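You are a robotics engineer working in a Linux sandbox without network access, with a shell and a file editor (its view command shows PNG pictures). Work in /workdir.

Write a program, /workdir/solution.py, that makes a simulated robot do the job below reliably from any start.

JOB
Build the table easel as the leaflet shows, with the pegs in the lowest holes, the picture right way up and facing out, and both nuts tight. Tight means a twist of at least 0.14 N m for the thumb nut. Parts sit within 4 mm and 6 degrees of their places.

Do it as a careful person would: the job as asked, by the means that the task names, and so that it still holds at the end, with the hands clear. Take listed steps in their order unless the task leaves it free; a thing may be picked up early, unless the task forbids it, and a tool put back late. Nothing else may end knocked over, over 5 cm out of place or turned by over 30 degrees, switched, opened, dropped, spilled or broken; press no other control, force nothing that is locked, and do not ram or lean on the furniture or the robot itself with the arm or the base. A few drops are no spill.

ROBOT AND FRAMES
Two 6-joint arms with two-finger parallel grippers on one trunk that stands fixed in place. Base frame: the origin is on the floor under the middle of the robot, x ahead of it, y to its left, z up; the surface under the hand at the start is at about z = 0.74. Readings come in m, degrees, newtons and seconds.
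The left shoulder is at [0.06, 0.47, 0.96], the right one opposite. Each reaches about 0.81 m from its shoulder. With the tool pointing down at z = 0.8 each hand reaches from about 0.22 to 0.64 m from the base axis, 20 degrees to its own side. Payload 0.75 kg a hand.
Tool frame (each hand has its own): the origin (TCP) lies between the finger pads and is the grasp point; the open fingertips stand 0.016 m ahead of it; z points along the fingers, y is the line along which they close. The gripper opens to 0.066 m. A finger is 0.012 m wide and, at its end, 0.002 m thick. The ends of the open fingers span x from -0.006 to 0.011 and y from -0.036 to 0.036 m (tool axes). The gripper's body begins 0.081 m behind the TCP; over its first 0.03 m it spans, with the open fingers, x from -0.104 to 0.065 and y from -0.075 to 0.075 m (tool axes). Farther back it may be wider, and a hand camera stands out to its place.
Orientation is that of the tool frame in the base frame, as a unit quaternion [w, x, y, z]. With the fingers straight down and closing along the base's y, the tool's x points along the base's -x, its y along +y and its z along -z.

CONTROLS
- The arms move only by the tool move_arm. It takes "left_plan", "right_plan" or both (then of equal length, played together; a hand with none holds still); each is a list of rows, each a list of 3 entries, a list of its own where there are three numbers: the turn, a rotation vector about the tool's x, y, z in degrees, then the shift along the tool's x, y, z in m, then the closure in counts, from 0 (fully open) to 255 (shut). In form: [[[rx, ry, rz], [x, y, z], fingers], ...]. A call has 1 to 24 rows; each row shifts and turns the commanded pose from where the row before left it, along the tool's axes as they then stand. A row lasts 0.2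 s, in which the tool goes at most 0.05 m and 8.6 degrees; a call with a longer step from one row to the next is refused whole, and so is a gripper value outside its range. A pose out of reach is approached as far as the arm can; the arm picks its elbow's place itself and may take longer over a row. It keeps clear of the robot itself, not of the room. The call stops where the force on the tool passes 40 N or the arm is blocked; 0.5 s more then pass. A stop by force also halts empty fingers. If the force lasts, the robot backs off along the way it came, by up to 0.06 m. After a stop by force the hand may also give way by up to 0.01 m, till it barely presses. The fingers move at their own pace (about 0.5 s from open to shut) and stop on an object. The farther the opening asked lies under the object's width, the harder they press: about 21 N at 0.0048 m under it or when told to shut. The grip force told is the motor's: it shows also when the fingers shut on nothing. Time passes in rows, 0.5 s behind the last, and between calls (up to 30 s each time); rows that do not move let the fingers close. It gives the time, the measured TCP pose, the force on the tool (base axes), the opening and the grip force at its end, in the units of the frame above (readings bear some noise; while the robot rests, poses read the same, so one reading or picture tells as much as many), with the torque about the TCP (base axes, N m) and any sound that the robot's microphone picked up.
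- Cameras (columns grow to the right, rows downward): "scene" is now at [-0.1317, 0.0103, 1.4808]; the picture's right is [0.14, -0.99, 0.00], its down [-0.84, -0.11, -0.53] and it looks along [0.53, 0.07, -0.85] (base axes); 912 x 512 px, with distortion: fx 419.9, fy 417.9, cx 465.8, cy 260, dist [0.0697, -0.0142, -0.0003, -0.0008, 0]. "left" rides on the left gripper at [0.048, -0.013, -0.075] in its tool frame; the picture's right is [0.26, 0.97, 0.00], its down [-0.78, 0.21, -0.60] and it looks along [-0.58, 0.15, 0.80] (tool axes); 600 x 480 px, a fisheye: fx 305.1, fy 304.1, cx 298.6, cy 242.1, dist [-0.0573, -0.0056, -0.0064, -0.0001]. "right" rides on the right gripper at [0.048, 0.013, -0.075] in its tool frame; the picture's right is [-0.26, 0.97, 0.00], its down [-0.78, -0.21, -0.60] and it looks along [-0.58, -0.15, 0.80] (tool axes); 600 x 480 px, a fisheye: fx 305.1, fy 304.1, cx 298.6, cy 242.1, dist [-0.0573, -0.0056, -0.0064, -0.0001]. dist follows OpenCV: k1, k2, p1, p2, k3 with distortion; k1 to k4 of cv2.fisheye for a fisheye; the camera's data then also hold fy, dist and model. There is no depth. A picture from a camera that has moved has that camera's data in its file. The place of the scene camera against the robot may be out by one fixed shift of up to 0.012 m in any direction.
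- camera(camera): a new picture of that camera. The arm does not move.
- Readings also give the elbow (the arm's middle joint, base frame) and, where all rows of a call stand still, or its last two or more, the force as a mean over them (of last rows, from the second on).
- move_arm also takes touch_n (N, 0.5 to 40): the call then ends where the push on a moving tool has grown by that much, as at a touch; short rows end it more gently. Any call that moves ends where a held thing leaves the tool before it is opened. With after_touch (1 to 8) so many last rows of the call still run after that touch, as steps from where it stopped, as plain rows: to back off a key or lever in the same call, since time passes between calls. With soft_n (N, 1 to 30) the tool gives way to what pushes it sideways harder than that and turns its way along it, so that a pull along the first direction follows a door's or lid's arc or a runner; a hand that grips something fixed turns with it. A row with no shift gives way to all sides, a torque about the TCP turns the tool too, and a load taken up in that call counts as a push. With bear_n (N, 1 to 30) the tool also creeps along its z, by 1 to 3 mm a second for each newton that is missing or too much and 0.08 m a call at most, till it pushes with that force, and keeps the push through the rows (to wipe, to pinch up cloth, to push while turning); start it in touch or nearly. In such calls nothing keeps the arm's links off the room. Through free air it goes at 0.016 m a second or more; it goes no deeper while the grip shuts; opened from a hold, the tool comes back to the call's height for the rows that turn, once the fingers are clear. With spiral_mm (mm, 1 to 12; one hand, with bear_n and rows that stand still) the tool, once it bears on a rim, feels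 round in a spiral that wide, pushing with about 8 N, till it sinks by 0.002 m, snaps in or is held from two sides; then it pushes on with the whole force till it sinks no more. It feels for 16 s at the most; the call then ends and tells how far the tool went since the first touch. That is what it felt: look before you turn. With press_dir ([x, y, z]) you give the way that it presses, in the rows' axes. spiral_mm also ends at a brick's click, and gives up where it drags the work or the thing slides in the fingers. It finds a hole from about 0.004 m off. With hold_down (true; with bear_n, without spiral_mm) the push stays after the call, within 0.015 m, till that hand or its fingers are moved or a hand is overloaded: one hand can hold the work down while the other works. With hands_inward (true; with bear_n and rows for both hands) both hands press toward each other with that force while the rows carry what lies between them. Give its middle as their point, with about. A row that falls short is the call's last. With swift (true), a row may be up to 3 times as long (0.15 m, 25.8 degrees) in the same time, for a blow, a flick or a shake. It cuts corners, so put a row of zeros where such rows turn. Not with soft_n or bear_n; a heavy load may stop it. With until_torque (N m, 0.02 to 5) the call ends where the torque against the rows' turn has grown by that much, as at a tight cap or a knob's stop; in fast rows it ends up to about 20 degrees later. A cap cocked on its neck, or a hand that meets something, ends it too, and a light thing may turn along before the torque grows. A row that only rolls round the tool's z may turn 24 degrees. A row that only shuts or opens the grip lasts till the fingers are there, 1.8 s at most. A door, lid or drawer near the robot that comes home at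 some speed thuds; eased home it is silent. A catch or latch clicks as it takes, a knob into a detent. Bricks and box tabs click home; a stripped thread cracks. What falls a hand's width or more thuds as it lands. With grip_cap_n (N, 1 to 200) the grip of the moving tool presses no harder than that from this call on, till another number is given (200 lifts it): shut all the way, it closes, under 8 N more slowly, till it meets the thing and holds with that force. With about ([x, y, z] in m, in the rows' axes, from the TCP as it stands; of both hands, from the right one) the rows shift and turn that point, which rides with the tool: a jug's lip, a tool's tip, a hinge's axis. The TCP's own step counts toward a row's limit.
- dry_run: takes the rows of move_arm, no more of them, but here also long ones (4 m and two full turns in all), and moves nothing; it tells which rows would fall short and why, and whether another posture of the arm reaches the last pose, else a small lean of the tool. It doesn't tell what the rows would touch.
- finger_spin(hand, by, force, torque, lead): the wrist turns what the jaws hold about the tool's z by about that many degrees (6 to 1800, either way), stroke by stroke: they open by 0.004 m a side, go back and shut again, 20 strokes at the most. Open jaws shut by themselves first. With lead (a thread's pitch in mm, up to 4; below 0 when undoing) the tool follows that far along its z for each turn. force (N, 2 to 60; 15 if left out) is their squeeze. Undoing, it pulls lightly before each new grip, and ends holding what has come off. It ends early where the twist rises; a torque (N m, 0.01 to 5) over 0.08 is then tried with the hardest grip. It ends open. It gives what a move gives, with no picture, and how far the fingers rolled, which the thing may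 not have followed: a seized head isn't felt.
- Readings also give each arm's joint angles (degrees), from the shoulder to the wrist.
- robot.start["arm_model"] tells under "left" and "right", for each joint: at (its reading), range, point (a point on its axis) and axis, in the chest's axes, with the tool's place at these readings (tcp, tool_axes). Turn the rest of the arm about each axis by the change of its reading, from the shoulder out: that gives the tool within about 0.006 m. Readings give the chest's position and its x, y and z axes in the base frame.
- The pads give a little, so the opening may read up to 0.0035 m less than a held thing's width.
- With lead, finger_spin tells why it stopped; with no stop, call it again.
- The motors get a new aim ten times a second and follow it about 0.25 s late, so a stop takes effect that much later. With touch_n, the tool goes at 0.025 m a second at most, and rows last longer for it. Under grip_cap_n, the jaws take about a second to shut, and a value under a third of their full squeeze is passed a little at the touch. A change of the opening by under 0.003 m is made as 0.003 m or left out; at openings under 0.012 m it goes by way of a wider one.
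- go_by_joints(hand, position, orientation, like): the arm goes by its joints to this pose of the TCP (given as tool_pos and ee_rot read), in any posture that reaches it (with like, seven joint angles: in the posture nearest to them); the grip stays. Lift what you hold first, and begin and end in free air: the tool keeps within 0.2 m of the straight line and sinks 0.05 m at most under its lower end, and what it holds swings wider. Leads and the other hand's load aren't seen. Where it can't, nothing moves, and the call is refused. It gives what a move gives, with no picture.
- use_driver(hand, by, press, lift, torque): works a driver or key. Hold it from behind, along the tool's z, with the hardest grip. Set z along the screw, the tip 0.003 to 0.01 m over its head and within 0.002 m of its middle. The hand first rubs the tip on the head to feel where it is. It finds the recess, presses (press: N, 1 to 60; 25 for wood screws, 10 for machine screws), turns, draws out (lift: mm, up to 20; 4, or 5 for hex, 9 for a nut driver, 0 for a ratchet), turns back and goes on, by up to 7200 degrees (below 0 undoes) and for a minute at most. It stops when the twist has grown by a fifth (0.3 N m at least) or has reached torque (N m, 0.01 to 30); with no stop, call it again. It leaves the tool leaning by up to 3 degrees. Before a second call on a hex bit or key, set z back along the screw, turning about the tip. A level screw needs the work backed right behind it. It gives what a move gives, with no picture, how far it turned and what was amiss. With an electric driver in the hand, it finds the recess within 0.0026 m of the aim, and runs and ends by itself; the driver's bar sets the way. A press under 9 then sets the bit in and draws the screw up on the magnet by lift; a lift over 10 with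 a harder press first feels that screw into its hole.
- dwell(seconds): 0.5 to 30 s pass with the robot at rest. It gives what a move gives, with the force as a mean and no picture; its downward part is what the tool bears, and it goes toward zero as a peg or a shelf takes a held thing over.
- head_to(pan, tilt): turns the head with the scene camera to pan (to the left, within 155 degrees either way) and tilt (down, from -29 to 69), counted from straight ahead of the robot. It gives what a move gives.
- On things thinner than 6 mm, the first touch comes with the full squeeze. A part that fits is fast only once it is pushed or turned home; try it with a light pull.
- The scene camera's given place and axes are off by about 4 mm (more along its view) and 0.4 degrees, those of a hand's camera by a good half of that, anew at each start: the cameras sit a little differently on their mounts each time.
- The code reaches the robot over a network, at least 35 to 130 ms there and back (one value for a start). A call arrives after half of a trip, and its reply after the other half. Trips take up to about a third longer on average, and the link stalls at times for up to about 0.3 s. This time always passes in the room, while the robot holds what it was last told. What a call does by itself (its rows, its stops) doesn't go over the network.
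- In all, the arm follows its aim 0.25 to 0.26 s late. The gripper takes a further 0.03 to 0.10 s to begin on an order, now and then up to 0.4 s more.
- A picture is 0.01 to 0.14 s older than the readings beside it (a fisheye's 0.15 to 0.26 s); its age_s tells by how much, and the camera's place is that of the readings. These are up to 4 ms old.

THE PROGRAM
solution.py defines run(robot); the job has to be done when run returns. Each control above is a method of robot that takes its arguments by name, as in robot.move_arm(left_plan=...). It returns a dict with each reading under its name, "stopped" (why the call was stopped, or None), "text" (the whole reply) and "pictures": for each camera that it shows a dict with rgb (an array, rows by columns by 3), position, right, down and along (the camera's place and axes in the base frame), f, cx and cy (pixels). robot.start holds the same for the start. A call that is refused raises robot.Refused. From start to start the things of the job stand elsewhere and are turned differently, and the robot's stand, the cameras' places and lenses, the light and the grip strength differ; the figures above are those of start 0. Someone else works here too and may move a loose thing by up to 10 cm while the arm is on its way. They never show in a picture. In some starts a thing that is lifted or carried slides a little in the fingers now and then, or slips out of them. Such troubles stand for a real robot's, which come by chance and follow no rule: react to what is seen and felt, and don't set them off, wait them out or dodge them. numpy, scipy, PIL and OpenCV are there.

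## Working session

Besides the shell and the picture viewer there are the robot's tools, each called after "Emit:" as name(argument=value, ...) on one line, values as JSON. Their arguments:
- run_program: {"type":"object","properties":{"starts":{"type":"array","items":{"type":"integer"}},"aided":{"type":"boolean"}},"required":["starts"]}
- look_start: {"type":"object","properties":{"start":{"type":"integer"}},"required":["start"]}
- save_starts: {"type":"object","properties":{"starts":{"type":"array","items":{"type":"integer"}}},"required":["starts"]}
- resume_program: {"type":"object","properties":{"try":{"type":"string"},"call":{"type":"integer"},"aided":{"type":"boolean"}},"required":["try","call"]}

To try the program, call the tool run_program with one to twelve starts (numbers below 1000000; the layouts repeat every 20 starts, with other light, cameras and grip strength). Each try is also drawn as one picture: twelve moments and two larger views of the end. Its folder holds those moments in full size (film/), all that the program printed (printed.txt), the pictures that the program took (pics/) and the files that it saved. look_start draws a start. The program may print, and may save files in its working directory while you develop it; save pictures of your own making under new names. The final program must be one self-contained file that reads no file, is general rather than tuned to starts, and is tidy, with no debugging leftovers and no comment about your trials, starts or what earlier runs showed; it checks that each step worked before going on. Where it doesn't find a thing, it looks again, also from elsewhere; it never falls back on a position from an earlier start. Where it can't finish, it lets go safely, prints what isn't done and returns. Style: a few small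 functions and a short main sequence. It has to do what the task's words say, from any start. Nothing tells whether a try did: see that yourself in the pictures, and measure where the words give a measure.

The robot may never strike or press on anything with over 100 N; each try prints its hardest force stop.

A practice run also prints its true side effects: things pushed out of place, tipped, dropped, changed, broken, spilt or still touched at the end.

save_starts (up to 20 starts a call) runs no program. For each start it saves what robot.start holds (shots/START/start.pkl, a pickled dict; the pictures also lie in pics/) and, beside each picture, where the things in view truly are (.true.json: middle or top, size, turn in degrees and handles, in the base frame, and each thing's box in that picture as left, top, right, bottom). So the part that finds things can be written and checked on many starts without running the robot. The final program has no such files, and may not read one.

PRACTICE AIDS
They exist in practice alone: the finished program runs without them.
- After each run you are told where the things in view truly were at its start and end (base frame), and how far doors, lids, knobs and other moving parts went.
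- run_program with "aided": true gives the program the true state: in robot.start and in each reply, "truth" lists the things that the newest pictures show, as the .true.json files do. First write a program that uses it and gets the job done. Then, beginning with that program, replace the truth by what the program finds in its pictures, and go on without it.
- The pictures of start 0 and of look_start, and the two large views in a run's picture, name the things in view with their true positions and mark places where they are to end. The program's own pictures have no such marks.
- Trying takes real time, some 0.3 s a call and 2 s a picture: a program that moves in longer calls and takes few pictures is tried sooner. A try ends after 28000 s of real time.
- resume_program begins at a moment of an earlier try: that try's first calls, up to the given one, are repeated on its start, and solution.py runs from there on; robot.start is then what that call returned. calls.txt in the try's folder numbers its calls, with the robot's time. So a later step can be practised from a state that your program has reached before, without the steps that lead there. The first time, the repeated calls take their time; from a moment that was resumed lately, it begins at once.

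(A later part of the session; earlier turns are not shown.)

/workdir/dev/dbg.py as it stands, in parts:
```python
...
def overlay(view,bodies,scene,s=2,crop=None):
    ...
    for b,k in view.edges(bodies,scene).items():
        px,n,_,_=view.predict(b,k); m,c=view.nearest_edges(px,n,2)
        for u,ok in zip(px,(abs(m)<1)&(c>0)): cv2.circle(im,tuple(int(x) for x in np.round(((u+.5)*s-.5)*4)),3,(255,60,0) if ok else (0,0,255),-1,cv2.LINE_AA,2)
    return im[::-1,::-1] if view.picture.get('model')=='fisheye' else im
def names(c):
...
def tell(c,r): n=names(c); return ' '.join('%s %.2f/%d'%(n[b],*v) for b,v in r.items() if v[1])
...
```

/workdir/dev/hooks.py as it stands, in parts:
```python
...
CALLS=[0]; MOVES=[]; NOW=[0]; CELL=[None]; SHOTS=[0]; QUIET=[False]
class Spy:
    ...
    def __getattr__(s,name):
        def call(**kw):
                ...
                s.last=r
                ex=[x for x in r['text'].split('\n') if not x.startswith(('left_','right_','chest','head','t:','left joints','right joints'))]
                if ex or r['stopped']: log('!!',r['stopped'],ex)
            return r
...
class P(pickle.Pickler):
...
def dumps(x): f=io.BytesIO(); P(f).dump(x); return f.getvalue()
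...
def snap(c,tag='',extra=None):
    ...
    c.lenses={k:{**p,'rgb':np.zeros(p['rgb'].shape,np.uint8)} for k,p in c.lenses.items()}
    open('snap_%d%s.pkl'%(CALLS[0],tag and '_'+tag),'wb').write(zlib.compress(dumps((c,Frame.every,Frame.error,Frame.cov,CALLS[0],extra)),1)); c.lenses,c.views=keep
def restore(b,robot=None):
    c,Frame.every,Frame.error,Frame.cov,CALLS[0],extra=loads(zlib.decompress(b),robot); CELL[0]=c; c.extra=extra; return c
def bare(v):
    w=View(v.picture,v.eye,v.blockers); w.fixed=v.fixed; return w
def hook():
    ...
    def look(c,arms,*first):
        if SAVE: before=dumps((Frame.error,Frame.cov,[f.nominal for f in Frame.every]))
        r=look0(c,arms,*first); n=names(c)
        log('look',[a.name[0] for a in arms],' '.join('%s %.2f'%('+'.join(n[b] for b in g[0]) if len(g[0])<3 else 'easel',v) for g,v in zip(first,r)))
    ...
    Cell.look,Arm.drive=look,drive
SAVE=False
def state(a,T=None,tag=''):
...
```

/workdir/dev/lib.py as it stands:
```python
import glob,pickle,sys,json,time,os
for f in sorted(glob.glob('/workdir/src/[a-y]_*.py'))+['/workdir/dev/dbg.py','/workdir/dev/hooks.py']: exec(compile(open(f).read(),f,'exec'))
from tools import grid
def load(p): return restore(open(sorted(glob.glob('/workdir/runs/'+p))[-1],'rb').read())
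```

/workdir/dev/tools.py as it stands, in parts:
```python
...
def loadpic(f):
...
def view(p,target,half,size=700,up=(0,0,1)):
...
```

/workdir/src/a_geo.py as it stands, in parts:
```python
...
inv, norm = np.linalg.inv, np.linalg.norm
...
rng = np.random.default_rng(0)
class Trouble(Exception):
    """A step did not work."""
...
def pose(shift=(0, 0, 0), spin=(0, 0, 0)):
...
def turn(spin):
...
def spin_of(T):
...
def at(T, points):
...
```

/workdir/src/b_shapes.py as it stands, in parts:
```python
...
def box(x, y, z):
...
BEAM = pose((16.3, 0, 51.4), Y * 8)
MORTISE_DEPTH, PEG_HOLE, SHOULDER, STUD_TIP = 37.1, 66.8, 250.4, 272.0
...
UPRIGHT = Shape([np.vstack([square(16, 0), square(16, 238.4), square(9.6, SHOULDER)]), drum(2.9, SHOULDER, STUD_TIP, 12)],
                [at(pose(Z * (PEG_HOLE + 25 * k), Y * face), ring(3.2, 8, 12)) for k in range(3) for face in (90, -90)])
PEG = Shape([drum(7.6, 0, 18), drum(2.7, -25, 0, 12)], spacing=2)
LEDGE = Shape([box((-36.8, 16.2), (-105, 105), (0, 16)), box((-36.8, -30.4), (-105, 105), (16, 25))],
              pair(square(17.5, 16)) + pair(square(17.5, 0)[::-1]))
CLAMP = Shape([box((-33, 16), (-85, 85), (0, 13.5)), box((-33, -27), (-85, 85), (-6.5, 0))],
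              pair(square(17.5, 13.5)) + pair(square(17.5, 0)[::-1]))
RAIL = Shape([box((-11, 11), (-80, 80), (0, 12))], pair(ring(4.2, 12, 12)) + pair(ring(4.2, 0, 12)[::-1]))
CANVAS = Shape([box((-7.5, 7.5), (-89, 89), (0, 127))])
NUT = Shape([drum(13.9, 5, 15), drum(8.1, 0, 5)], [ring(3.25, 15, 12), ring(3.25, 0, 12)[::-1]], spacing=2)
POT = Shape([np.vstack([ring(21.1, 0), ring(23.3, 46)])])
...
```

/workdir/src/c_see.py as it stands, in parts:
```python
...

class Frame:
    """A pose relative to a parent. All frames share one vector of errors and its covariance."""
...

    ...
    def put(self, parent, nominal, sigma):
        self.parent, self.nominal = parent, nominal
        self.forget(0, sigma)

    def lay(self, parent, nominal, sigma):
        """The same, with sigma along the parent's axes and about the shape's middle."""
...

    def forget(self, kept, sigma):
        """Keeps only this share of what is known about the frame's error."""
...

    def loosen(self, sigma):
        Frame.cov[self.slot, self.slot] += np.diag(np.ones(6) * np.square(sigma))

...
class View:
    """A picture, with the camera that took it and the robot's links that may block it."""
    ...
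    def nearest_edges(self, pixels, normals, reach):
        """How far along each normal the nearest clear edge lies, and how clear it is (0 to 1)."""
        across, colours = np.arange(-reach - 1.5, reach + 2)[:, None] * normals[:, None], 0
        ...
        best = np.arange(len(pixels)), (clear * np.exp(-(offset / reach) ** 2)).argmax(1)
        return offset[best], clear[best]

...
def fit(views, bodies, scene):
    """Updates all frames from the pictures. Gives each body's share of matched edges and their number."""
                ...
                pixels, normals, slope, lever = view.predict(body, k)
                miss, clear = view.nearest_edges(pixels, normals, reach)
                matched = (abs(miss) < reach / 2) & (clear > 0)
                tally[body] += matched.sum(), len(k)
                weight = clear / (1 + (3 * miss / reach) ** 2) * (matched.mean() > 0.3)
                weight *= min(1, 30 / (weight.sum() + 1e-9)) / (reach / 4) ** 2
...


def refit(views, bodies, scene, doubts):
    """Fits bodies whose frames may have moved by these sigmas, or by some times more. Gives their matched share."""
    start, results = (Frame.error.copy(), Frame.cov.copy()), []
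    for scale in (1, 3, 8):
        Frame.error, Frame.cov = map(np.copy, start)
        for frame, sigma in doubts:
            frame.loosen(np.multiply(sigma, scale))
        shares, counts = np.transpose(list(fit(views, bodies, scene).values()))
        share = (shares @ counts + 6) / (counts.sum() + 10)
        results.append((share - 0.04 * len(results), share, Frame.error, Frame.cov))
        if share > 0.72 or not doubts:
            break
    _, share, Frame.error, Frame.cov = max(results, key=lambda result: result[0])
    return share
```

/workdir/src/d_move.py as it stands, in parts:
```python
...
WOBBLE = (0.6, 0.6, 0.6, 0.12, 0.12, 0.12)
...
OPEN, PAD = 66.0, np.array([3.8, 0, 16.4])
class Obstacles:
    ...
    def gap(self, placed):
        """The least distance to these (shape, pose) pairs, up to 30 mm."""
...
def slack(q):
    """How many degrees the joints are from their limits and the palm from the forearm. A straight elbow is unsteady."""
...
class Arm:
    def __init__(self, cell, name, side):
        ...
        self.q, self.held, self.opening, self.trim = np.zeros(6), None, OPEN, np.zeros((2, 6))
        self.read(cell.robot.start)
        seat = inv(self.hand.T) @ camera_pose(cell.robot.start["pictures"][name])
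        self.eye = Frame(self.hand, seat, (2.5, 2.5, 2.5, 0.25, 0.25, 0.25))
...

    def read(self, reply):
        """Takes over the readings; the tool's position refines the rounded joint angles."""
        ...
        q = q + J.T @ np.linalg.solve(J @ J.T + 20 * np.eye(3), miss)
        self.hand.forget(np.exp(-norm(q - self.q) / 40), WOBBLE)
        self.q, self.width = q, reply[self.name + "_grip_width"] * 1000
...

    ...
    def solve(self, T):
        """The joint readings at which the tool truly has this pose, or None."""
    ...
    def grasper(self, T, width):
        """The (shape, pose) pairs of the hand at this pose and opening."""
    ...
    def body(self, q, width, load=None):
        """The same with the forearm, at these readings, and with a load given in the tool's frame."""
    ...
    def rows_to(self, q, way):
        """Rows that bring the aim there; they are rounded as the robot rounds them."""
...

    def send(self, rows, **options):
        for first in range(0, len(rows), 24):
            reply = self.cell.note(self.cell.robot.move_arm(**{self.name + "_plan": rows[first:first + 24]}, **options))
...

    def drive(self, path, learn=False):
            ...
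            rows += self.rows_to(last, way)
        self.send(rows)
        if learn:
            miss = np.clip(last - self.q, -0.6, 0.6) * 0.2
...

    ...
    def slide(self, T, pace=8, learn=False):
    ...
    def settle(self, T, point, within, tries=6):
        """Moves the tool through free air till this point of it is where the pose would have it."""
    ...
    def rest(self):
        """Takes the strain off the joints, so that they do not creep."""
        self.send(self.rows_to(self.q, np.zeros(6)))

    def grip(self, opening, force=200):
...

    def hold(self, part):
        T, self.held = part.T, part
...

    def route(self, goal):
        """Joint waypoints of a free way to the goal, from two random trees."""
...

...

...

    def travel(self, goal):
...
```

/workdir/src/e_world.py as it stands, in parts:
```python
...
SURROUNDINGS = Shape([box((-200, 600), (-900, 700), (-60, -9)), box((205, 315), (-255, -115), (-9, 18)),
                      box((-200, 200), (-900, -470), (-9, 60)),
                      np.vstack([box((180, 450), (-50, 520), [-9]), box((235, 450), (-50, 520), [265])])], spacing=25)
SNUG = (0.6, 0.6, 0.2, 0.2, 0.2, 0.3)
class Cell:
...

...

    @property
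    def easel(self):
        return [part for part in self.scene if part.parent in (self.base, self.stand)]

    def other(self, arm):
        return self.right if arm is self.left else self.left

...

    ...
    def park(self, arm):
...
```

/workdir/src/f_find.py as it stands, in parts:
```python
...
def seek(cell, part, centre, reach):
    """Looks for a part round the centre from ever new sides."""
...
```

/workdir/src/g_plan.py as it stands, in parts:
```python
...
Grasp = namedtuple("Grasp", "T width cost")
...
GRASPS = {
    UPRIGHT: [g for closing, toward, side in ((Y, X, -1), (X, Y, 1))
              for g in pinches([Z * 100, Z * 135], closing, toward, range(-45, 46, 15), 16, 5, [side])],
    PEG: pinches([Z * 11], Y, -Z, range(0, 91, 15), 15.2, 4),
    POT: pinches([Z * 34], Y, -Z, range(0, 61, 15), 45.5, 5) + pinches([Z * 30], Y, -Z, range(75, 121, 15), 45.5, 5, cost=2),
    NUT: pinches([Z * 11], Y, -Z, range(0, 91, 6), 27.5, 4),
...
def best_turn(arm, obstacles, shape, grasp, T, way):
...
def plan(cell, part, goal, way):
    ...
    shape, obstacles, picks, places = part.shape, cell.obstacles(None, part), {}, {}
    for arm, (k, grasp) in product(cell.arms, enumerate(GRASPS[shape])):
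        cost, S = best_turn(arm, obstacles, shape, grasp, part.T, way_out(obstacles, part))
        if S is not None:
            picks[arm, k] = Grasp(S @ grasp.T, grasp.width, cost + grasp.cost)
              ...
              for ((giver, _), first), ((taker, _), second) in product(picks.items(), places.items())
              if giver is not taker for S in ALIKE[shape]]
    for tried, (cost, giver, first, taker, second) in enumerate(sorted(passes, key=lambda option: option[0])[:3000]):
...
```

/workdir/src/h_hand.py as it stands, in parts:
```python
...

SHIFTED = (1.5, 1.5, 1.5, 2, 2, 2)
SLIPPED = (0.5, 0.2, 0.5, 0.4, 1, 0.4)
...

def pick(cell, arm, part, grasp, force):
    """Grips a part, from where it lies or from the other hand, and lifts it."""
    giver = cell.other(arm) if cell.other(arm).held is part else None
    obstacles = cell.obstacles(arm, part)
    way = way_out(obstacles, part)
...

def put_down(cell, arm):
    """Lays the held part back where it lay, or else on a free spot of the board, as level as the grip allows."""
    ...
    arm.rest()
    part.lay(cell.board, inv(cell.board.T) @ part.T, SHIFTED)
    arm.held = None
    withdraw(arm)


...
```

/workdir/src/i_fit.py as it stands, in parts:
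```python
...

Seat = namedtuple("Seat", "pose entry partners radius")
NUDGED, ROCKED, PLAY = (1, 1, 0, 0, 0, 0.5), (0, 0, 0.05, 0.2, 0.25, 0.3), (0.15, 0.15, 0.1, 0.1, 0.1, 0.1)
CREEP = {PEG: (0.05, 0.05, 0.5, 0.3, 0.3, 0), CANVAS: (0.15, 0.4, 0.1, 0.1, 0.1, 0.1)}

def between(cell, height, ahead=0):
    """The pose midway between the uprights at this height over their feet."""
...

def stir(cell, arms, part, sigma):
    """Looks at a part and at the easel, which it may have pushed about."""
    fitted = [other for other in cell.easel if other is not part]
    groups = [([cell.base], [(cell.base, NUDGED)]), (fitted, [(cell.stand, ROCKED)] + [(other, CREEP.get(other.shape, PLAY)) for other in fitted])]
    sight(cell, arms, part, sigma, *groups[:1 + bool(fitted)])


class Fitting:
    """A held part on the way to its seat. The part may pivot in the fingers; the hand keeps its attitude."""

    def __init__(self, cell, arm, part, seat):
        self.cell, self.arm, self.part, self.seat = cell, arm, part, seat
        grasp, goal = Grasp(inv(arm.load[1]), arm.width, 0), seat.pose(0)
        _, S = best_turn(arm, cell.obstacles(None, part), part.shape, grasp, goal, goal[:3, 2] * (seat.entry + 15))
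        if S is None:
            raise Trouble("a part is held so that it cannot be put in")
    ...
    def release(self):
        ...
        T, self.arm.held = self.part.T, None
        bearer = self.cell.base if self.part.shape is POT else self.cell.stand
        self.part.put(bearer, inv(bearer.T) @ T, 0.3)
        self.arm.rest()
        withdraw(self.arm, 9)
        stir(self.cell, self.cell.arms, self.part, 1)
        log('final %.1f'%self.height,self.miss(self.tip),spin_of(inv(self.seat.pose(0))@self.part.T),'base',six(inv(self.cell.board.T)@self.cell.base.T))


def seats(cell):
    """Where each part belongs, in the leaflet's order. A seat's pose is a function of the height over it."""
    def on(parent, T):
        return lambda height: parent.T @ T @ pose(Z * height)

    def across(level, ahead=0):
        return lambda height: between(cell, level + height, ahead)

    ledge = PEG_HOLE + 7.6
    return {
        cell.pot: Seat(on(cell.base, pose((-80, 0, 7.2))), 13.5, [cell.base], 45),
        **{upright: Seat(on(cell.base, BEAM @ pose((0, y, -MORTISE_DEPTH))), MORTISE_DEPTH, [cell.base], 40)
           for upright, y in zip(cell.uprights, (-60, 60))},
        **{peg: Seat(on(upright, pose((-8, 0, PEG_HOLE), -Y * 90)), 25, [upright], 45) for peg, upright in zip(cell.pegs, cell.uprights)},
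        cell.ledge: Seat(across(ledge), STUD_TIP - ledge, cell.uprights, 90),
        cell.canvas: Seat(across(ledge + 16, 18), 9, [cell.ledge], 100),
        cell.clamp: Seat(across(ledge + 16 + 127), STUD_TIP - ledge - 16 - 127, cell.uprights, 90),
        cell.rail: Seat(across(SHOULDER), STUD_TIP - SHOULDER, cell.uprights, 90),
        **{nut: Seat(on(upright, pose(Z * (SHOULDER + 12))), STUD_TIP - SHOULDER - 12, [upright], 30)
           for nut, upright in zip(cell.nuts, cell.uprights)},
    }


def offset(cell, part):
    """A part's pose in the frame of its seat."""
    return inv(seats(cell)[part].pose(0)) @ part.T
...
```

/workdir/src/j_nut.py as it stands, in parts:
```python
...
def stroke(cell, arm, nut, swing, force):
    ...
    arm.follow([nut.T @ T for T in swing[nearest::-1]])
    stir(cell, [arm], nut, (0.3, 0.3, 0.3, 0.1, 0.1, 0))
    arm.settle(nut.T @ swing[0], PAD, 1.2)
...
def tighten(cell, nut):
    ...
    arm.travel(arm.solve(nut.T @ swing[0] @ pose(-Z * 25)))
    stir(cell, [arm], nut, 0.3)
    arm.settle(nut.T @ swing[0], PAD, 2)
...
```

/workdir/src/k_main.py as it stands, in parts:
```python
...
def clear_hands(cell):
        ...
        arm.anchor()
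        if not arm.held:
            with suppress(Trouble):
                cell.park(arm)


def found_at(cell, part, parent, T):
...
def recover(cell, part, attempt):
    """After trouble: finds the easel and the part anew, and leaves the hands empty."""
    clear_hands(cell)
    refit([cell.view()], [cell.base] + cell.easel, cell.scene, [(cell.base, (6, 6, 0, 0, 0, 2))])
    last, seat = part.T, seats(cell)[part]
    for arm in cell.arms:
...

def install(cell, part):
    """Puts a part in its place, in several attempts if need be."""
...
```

View /workdir/v/a.png

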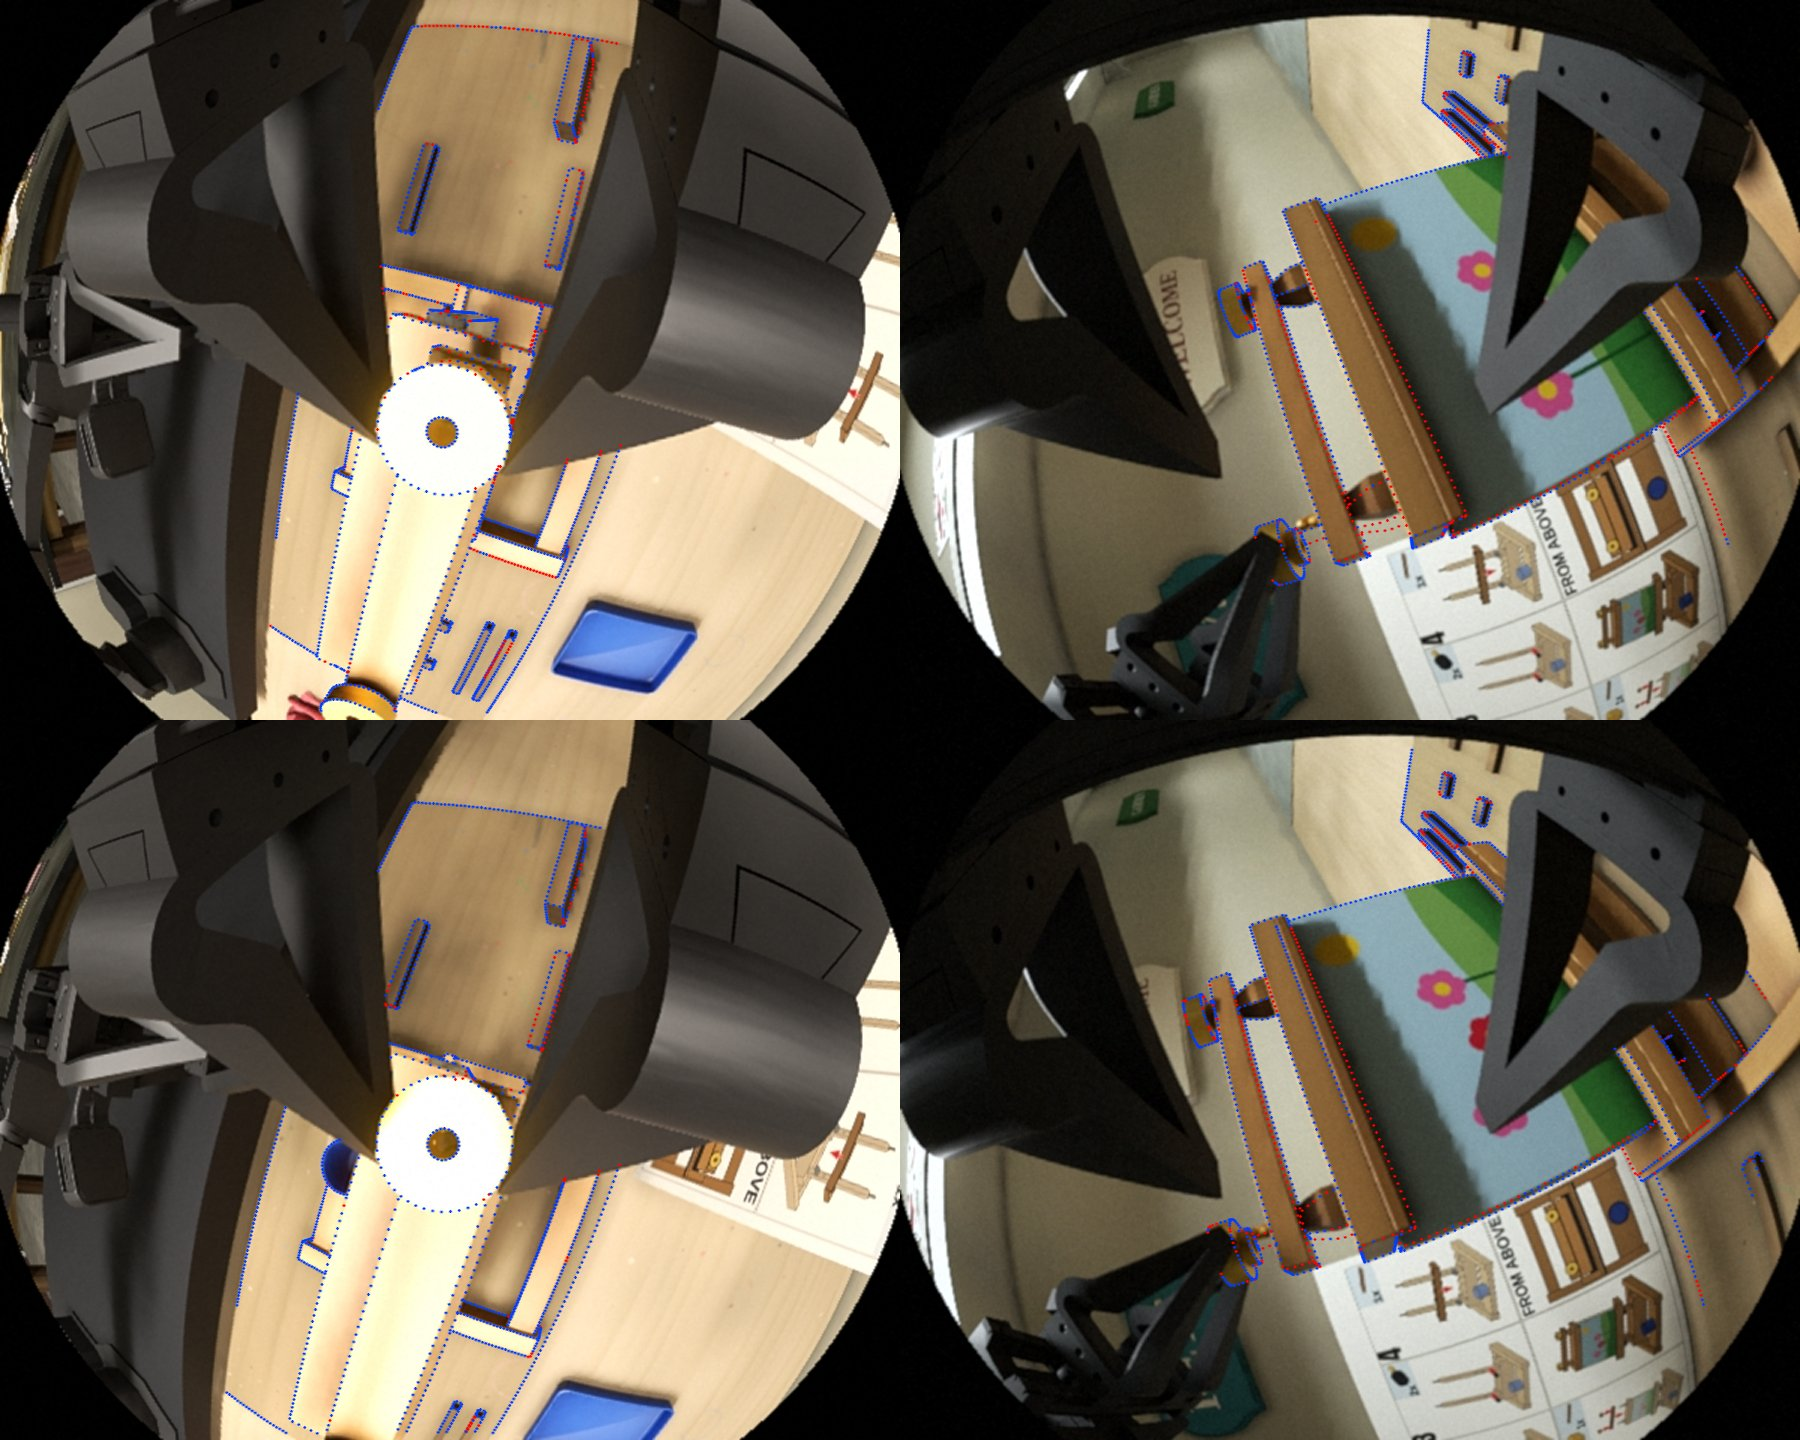

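```bash
cd /workdir; cat > dev/ed.py <<'E'
def sub(f,a,b,n=1):
    f='/workdir/src/'+[x for x in __import__('os').listdir('/workdir/src') if x.startswith(f+'_')][0]
    s=open(f).read(); assert s.count(a)>=1,(f,a); open(f,'w').write(s.replace(a,b) if n==0 else s.replace(a,b,n))
def redo(f,start,end,new):
    f='/workdir/src/'+[x for x in __import__('os').listdir('/workdir/src') if x.startswith(f+'_')][0]
    s=open(f).read(); i=s.index(start); j=s.index(end,i+1) if end else len(s); open(f,'w').write(s[:i]+new+s[j:])
E
cd dev; python - <<'E'
from ed import *
# walls
sub('e','''box((-200, 200), (-900, -470), (-9, 60)),
''','''box((-200, 200), (-900, -470), (-9, 70)), box((-500, 600), (670, 800), (-9, 700)),
                      box((480, 600), (-900, 700), (-9, 700)), box((-100, 600), (-900, 700), (660, 700)),
''')
# estimator
redo('c','    def forget(','    def loosen','''    def forget(self, kept, sigma=0):
        """Keeps only this share of what is known about the frame's error."""
        kept = np.ones(6) * kept
        Frame.error[self.slot] *= kept
        Frame.cov[self.slot] *= kept[:, None]
        Frame.cov[:, self.slot] *= kept
        self.loosen(sigma * np.sqrt(1 - kept ** 2))

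''')
sub('c','''"""How far along each normal the nearest clear edge lies, and how clear it is (0 to 1)."""''','''"""How far along each normal the nearest edge lies, how clear it is (0 to 1), and whether there is light to tell."""''')
sub('c','return offset[best], clear[best]','return offset[best], clear[best], colours.max((1, 2)) > DARK')
sub('c','miss, clear = view.nearest_edges','miss, clear, lit = view.nearest_edges')
sub('c','tally[body] += matched.sum(), len(k)','tally[body] += matched.sum(), (matched | lit).sum()')
sub('c','(matched.mean() > 0.3)','(matched.sum() > 0.3 * (matched | lit).sum())')
sub('c','class Frame:','DARK = 0.02\n\n\nclass Frame:')
redo('c','def refit(',None,'''def refit(views, bodies, scene, doubts):
    """Fits bodies whose frames may have moved by these sigmas or, if that fits clearly better, by some times more.
    Gives their matched share; a poor match changes nothing."""
    start, results = (Frame.error.copy(), Frame.cov.copy()), []
    for scale in (1, 3, 8):
        Frame.error, Frame.cov = map(np.copy, start)
        for frame, sigma in doubts:
            frame.loosen(np.multiply(sigma, scale))
        prior = Frame.error.copy(), Frame.cov.copy()
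        shares, counts = np.transpose(list(fit(views, bodies, scene).values()))
        share = (shares @ counts + 6) / (counts.sum() + 10)
        if scale == 1 or share > 0.68:
            results.append((share - 0.04 * scale ** 0.5, share, (Frame.error, Frame.cov) if share > 0.45 else prior))
        if share > 0.76 or not doubts:
            break
    _, share, (Frame.error, Frame.cov) = max(results, key=lambda result: result[0])
    return share
''')
# arm
sub('d','''    def send(self, rows, **options):
''','''    def send(self, rows, **options):
''')
sub('d','''        self.send(rows)
        if learn:''','''        self.strained = True
        self.send(rows)
        if learn:''')
sub('d','''        self.send(self.rows_to(self.q, np.zeros(6)))
''','''        if self.strained:
            self.strained = False
            self.send(self.rows_to(self.q, np.zeros(6)))
''')
sub('d','''        self.read(cell.robot.start)
''','''        self.strained = False
        self.read(cell.robot.start)
''')
redo('d','    def hold(','    def route','''    def hold(self, part, grasp):
        """Takes the part as gripped. The pads centre and square it; only along them may it be off the planned grasp."""
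        miss, self.held = inv(self.clasp.nominal) @ inv(self.hand.T) @ part.T @ grasp @ self.clasp.nominal, part
        self.clasp.forget(0, np.array([0.3, 0.3, 0.3, 0.6, 0.3, 0.6]))
        part.put(self.clasp, pose(miss[:3, 3] * (1, 0, 1), spin_of(miss) * Y) @ inv(grasp @ self.clasp.nominal), 0)

''')
sub('c','self.forget(0, sigma)','self.forget(0, np.array(sigma))')
sub('d','self.hand.forget(np.exp(-norm(q - self.q) / 40), WOBBLE)','self.hand.forget(np.exp(-norm(q - self.q) / 40), WOBBLE)')
sub('c','self.loosen(sigma * np.sqrt(1 - kept ** 2))','self.loosen(np.sqrt(1 - kept ** 2) * sigma)')
sub('c','self.forget(0, np.array(sigma))','self.forget(0, sigma)')
sub('d','self.clasp.forget(0, np.array([0.3, 0.3, 0.3, 0.6, 0.3, 0.6]))','self.clasp.forget(0, (0.3, 0.3, 0.3, 0.6, 0.3, 0.6))')
# planning from the held state
sub('g','''    for arm, (k, grasp) in product(cell.arms, enumerate(GRASPS[shape])):
        cost, S = best_turn(arm, obstacles, shape, grasp, part.T, way_out(obstacles, part))
        if S is not None:''','''    holder = cell.holder
    if holder:
        picks[holder, None] = grasp = Grasp(inv(holder.load[1]), holder.width, 0)
        cost, S = best_turn(holder, obstacles, shape, grasp, goal, way)
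        if S is not None:
            return cost, [(holder, grasp)], None
    for arm, (k, grasp) in product(cell.arms, enumerate(GRASPS[shape])):
        cost, S = (0, None) if holder else best_turn(arm, obstacles, shape, grasp, part.T, way_out(obstacles, part))
        if S is not None:''')
sub('g','if giver is not taker for S in ALIKE[shape]]','if giver is not taker for S in ALIKE[shape] * (4 if holder else 1)]')
sub('e','''    def other(self, arm):''','''    @property
    def holder(self):
        return next((arm for arm in self.arms if arm.held), None)

    def other(self, arm):''')
redo('h','SHIFTED =','def put_down','''SHIFTED, SLID, SLIPPED = (1.5, 1.5, 1.5, 2, 2, 2), (1.2, 0.1, 1.2, 0.3, 2.5, 0.3), (0.5, 0.1, 0.5, 0.3, 1.2, 0.3)


def sight(cell, arms, part, sigma, *others):
    """Looks at a part that may have moved by about sigma, on the table or in the fingers, and gives the others' shares."""
    frame = cell.holder.clasp if cell.holder and cell.holder.held is part else part
    *shares, own = cell.look(arms, *others, ([part], [(frame, sigma)]))
    if own < (0.4 if part.shape is PEG else 0.55):
        raise Trouble("it is not where it was")
    return shares


def way_back(arm, T, width):
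    """The shift in the tool's frame, straight back or aslant, that best gets the hand clear from this pose."""
    obstacles = arm.cell.obstacles(arm)

    def room(shift):
        postures = [arm.solve(T @ pose(shift * share)) for share in (0.3, 0.6, 1)]
        if any(q is None for q in postures):
            return -np.inf
        *near, far = (obstacles.gap(arm.body(q, width)) for q in postures)
        return 3 * min(*near, 4) + min(far, 16) + min(slack(postures[-1]), 4) - abs(shift[0]) / 30

    return max((at(turn(Y * angle), -Z * length) for length in (35, 48) for angle in range(-45, 46, 15)), key=room)


def pick(cell, arm, part, grasp, force):
    """Grips a part, from where it lies or from the other hand, and lifts it."""
    giver, obstacles = cell.holder, cell.obstacles(arm, part)
    way = way_out(obstacles, part)
    opening = max(np.minimum(OPEN, grasp.width + np.arange(8, 22, 2)),
                  key=lambda w: min(obstacles.gap(arm.grasper(part.T @ grasp.T, w)), (w - grasp.width) / 2))
    arm.grip(opening)
    back = way_back(arm, part.T @ grasp.T, opening)
    arm.travel(arm.solve(part.T @ grasp.T @ pose(back)))
    for share, sigma in ((0.45, SLID if giver else SHIFTED), (0, SLIPPED if giver else 0.4)):
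        sight(cell, [arm, giver] if giver else [arm], part, sigma)
        arm.settle(part.T @ grasp.T @ pose(back * share), PAD, 1 + 2 * share)
    if norm(at(inv(part.T @ grasp.T) @ arm.hand.T, PAD) - PAD) > 4:
        raise Trouble("the fingers do not get at it")
    arm.rest()
    arm.grip(0, force)
    if abs(arm.width + 1.5 - grasp.width) > 4:
        raise Trouble("the fingers missed it")
    arm.hold(part, grasp.T)
    if giver:
        giver.held = None
        withdraw(giver)
    else:
        cell.taken_from = part.T
        arm.slide(pose(way) @ arm.hand.T, 5)
    sight(cell, [arm], part, SLID)


def withdraw(arm, margin=12):
    arm.grip(min(OPEN, arm.width + margin))
    arm.slide(arm.hand.T @ pose(way_back(arm, arm.hand.T, arm.width)))


''')
sub('h','''    pick(cell, arm, part, grasp, force)
    if last is not arm:
        arm.travel(arm.solve(meeting_place @ grasp.T))
''','''    if not arm.held:
        pick(cell, arm, part, grasp, force)
    if last is not arm:
        arm.travel(arm.solve(meeting_place @ inv(arm.load[1])))
''')
sub('h','''    part.lay(cell.board, inv(cell.board.T) @ part.T, SHIFTED)
    arm.held = None
    withdraw(arm)
''','''    part.lay(cell.board, inv(cell.board.T) @ part.T, SHIFTED)
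    arm.held = None
    withdraw(arm)
''')
# easel
redo('i','NUDGED, ROCKED','def between','''NUDGED, ROCKED = (1, 1, 0, 0, 0, 0.5), (0, 0, 0.05, 0.15, 0.2, 0.2)
PLAY = {UPRIGHT: (0.05, 0.05, 0.1, 0.15, 0.12, 0.3), PEG: (0.1, 0.1, 0.4, 0.6, 0.6, 0), NUT: (0.15, 0.15, 0.2, 0.2, 0.2, 0),
        POT: (0.2, 0.2, 0.1, 0.2, 0.2, 0), LEDGE: (0.3, 0.3, 0.15, 0.1, 0.4, 0.15), CANVAS: (0.5, 0.4, 0.15, 0.1, 0.3, 0.2),
        CLAMP: (0.4, 0.5, 0.15, 0.1, 0.4, 0.2), RAIL: (0.4, 0.6, 0.1, 0.1, 0.3, 0.3)}
CREEPS = {PEG: 2, NUT: 2, CANVAS: 1}


''')
redo('i','def stir(','class Fitting','''def stir(cell, arms, part, sigma):
    """Looks at a part and at the easel, which it may have pushed about. The fitted parts move within their play,
    and some creep along one axis."""
    cell.stand.forget(0.85)
    for other in cell.easel:
        other.forget([1 if axis == CREEPS.get(other.shape) else 0.9 for axis in range(6)])
    doubts = [(other, PLAY[other.shape]) for other in cell.easel if other is not part]
    posts = [([other], [(other, play)]) for other, play in doubts if other.shape is UPRIGHT]
    rest = [(other, play) for other, play in doubts if other.shape is not UPRIGHT]
    groups = [([cell.base], [(cell.base, NUDGED)])] + [([other for other, _ in rest], rest + [(cell.stand, ROCKED)])] * bool(rest)
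    if sight(cell, arms, part, sigma, *groups, *posts)[0] < 0.45:
        raise Trouble("the base is not where it was")


''')
sub('i','''        bearer = self.cell.base if self.part.shape is POT else self.cell.stand
        self.part.put(bearer, inv(bearer.T) @ T, 0.3)
        self.arm.rest()
        withdraw(self.arm, 9)
        stir(self.cell, self.cell.arms, self.part, 1)
''','''        self.part.put(self.seat.bearer, inv(self.seat.bearer.T) @ T, 0.3)
        self.arm.rest()
        withdraw(self.arm, 9)
        stir(self.cell, self.cell.arms, self.part, 1)
        self.part.rebase()
''')
sub('c','''    def forget(''','''    def rebase(self):
        """Takes the present estimate as the nominal pose."""
        self.nominal = self.nominal @ self.offset
        Frame.error[self.slot] = 0

    def forget(''')
sub('i','"pose entry partners radius"','"bearer pose entry partners radius"')
redo('i','def seats(','def offset','''def seats(cell):
    """Where each part belongs, in the leaflet's order. A seat's pose is a function of the height over it."""
    def on(parent, T):
        return lambda height: parent.T @ T @ pose(Z * height)

    def across(level, entry, partners, ahead=0):
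        return Seat(cell.stand, lambda height: between(cell, level + height, ahead), entry or STUD_TIP - level, partners, 95)

    base, uprights, ledge = cell.base, cell.uprights, PEG_HOLE + 7.6
    return {
        cell.pot: Seat(base, on(base, pose((-80, 0, 7.2))), 13.5, [base], 45),
        **{upright: Seat(cell.stand, on(base, BEAM @ pose((0, y, -MORTISE_DEPTH))), MORTISE_DEPTH, [base], 40)
           for upright, y in zip(uprights, (-60, 60))},
        **{peg: Seat(upright, on(upright, pose((-8, 0, PEG_HOLE), -Y * 90)), 25, [upright], 45)
           for peg, upright in zip(cell.pegs, uprights)},
        cell.ledge: across(ledge, None, uprights),
        cell.canvas: across(ledge + 16, 9, [cell.ledge], 18),
        cell.clamp: across(ledge + 16 + 127, None, uprights),
        cell.rail: across(SHOULDER, None, uprights),
        **{nut: Seat(upright, on(upright, pose(Z * (SHOULDER + 12))), STUD_TIP - SHOULDER - 12, [upright], 30)
           for nut, upright in zip(cell.nuts, uprights)},
    }


''')
sub('e','if part.parent in (self.base, self.stand)]','if part.parent in (self.base, self.stand, *self.uprights)]')
sub('j','stir(cell, [arm], nut, (0.3, 0.3, 0.3, 0.1, 0.1, 0))','stir(cell, [arm], nut, PLAY[NUT])')
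sub('j','stir(cell, [arm], nut, 0.3)','stir(cell, [arm], nut, PLAY[NUT])')
redo('k','    last, seat = part.T','def install','''    last, seat, arm = part.T, seats(cell)[part], cell.holder
    if arm:
        behold(cell, [[part]], at(last, part.shape.middle), 100)
        sight(cell, cell.arms, part, SLID)
        cell.park(cell.other(arm))
        if attempt % 2:
            return
        put_down(cell, arm)
        last = part.T
    places = [(part.parent, last)] * (part in cell.scene)
    if norm(offset(cell, part)[:2, 3]) < 12:
        places.append((seat.bearer, seat.pose(6 * (part.shape is NUT))))
    if not any(found_at(cell, part, *place) for place in places):
        part.put(cell.board, inv(cell.board.T) @ last, 0)
        seek(cell, part, at(inv(cell.board.T) @ last, part.shape.middle) + rng.normal(size=3) * 15 * (attempt - 1), 140)


''')
sub('k','and leaves the hands empty."""','and every other time puts a held part down."""')
sub('k','> 0.66','> 0.68')
E
sed -i 's/m,c=view.nearest_edges(px,n,2)/m,c,lit=view.nearest_edges(px,n,2)/; s/for u,ok in zip(px,(abs(m)<1)&(c>0)): /for u,ok,l in zip(px,(abs(m)<1)\&(c>0),lit): /; s/(255,60,0) if ok else (0,0,255)/(255,60,0) if ok else (0,0,255) if l else (0,200,0)/' dbg.py
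python - <<'E'
s=open('/workdir/dev/hooks.py').read()
s=s.replace("CELL[0]=c; c.extra=extra; return c","CELL[0]=c; c.extra=extra\n    for a in c.arms: a.__dict__.setdefault('strained',False)\n    return c")
s=s.replace("ex=[x for x in r['text'].split('\\n') if not x.startswith(('left_',","ex=[x for x in r['text'].split('\\n') if not x.startswith(('hardest press','stops so far','left_',")
s=s.replace("        if SAVE: before=dumps((Frame.error,Frame.cov,[f.nominal for f in Frame.every]))\n","        for a in arms: a.rest()\n        if SAVE: snap(c,'pre',(arms,first))\n")
s=s.replace("SAVE=False","SAVE=True")
s=s.replace("dumps((c,Frame.every,Frame.error,Frame.cov,CALLS[0],extra))","dumps((c,Frame.every,Frame.error,Frame.cov.astype(np.float32) if tag=='pre' else Frame.cov,CALLS[0],extra))")
s=s.replace("CELL[0]=c; c.extra=extra\n","CELL[0]=c; c.extra=extra; Frame.cov=Frame.cov.astype(float)\n")
s=s.replace("open('snap_%d%s.pkl'%(CALLS[0],tag and '_'+tag),'wb')","open(('pre_%04d.pkl'%CALLS[0]) if tag=='pre' else 'snap_%d%s.pkl'%(CALLS[0],tag and '_'+tag),'wb')")
open('/workdir/dev/hooks.py','w').write(s)
E
cat >> lib.py <<'E'

from tools import loadpic
def pics(run):
    "call number -> picture file"
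    d='/workdir/runs/'+run; cams=[int(l.split()[0]) for l in open(d+'/calls.txt') if 'camera' in l]
    fs=sorted(glob.glob(d+'/pics/*.png'),key=lambda f:int(f.split('/')[-1].split('_')[0])); fs=[f for f in fs if not f.split('/')[-1].startswith('000_')]
    return dict(zip(cams[-len(fs):],fs[-len(cams):]))
def viewof(c,f):
    n=f.split('_')[-1][:-4]; arm={'left':c.left,'right':c.right}.get(n)
    return View(loadpic(f),arm.eye if arm else c.head,c.left.bulk+c.right.bulk+[a.stalk for a in c.arms if a is not arm]+[c.platform])
def lastviews(run,c):
    P=pics(run); k=CALLS[0]; out=[]
    while k in P: out.insert(0,viewof(c,P[k])); k-=1
    return out
E
cat > y4.py <<'E'
from lib import *
for run in ('024_start0','024_start3'):
  for f in sorted(glob.glob('/workdir/runs/%s/snap_*.pkl'%run),key=lambda f:int(f.split('_')[-2])):
    c=restore(open(f,'rb').read())
    if CALLS[0]>1500: continue
    vs=lastviews(run,c)
    if not vs or not c.holder: continue
    part=c.holder.held; out=[]
    for DARK in (0,.01,.02,.04):
        e,cv=Frame.error.copy(),Frame.cov.copy()
        out.append('%.2f/%d'%fit(vs,[part],c.scene)[part]); Frame.error,Frame.cov=e,cv
    print(f[-28:],names(c)[part],len(vs),*out)
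E
OMP_NUM_THREADS=1 python y4.py
```

```text
024_start0/snap_102_held.pkl pot 1 0.88/48 0.88/48 0.88/48 0.88/48
s/024_start0/snap_137_in.pkl pot 2 0.85/118 0.85/118 0.85/118 0.85/118
024_start0/snap_166_held.pkl up0 1 0.84/232 0.84/232 0.84/232 0.84/232
s/024_start0/snap_226_in.pkl up0 2 0.83/349 0.83/349 0.83/349 0.83/349
024_start0/snap_258_held.pkl up1 1 0.84/232 0.84/232 0.84/232 0.84/232
s/024_start0/snap_301_in.pkl up1 2 0.88/325 0.88/325 0.88/325 0.88/325
024_start0/snap_331_held.pkl peg0 1 0.69/59 0.69/59 0.69/59 0.69/59
s/024_start0/snap_377_in.pkl peg0 2 0.68/78 0.68/78 0.68/78 0.68/78
024_start0/snap_406_held.pkl peg1 1 0.98/55 0.98/55 0.98/55 0.98/55
s/024_start0/snap_451_in.pkl peg1 2 0.62/85 0.62/85 0.62/85 0.62/85
_start0/snap_495_trouble.pkl ledge 2 0.74/586 0.74/586 0.74/586 0.74/586
s/024_start0/snap_759_in.pkl ledge 2 0.82/350 0.82/350 0.82/350 0.82/350
024_start0/snap_788_held.pkl canvas 1 0.79/105 0.79/105 0.79/105 0.79/105
s/024_start0/snap_819_in.pkl canvas 2 0.86/241 0.86/241 0.86/241 0.86/241
024_start0/snap_893_held.pkl clamp 1 0.92/225 0.92/225 0.92/225 0.92/225
s/024_start0/snap_934_in.pkl clamp 2 0.84/359 0.84/359 0.84/359 0.84/359
/024_start0/snap_1030_in.pkl rail 2 0.89/315 0.89/315 0.89/315 0.89/315
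24_start0/snap_1108_held.pkl nut0 1 0.78/91 0.78/91 0.78/91 0.78/91
/024_start0/snap_1137_in.pkl nut0 2 0.88/178 0.88/178 0.88/178 0.88/178
24_start0/snap_1468_held.pkl nut1 1 0.95/96 0.95/96 0.95/96 0.95/96
/024_start3/snap_84_held.pkl pot 1 0.74/94 0.74/94 0.74/94 0.74/94
s/024_start3/snap_136_in.pkl pot 2 0.76/120 0.76/120 0.76/120 0.76/120
s/024_start3/snap_235_in.pkl up0 2 0.87/213 0.87/213 0.87/213 0.87/213
024_start3/snap_263_held.pkl up1 1 0.85/233 0.85/233 0.85/233 0.85/233
s/024_start3/snap_305_in.pkl up1 2 0.85/444 0.85/444 0.85/444 0.85/444
024_start3/snap_333_held.pkl peg0 1 0.64/44 0.70/44 0.68/44 0.68/44
_start3/snap_344_trouble.pkl peg0 2 0.32/127 0.31/127 0.28/127 0.28/127
_start3/snap_357_trouble.pkl peg0 2 0.25/96 0.20/96 0.29/97 0.25/96
_start3/snap_383_trouble.pkl peg0 2 0.47/92 0.47/92 0.47/92 0.47/92
_start3/snap_395_trouble.pkl peg0 2 0.35/113 0.38/114 0.34/113 0.35/112
```

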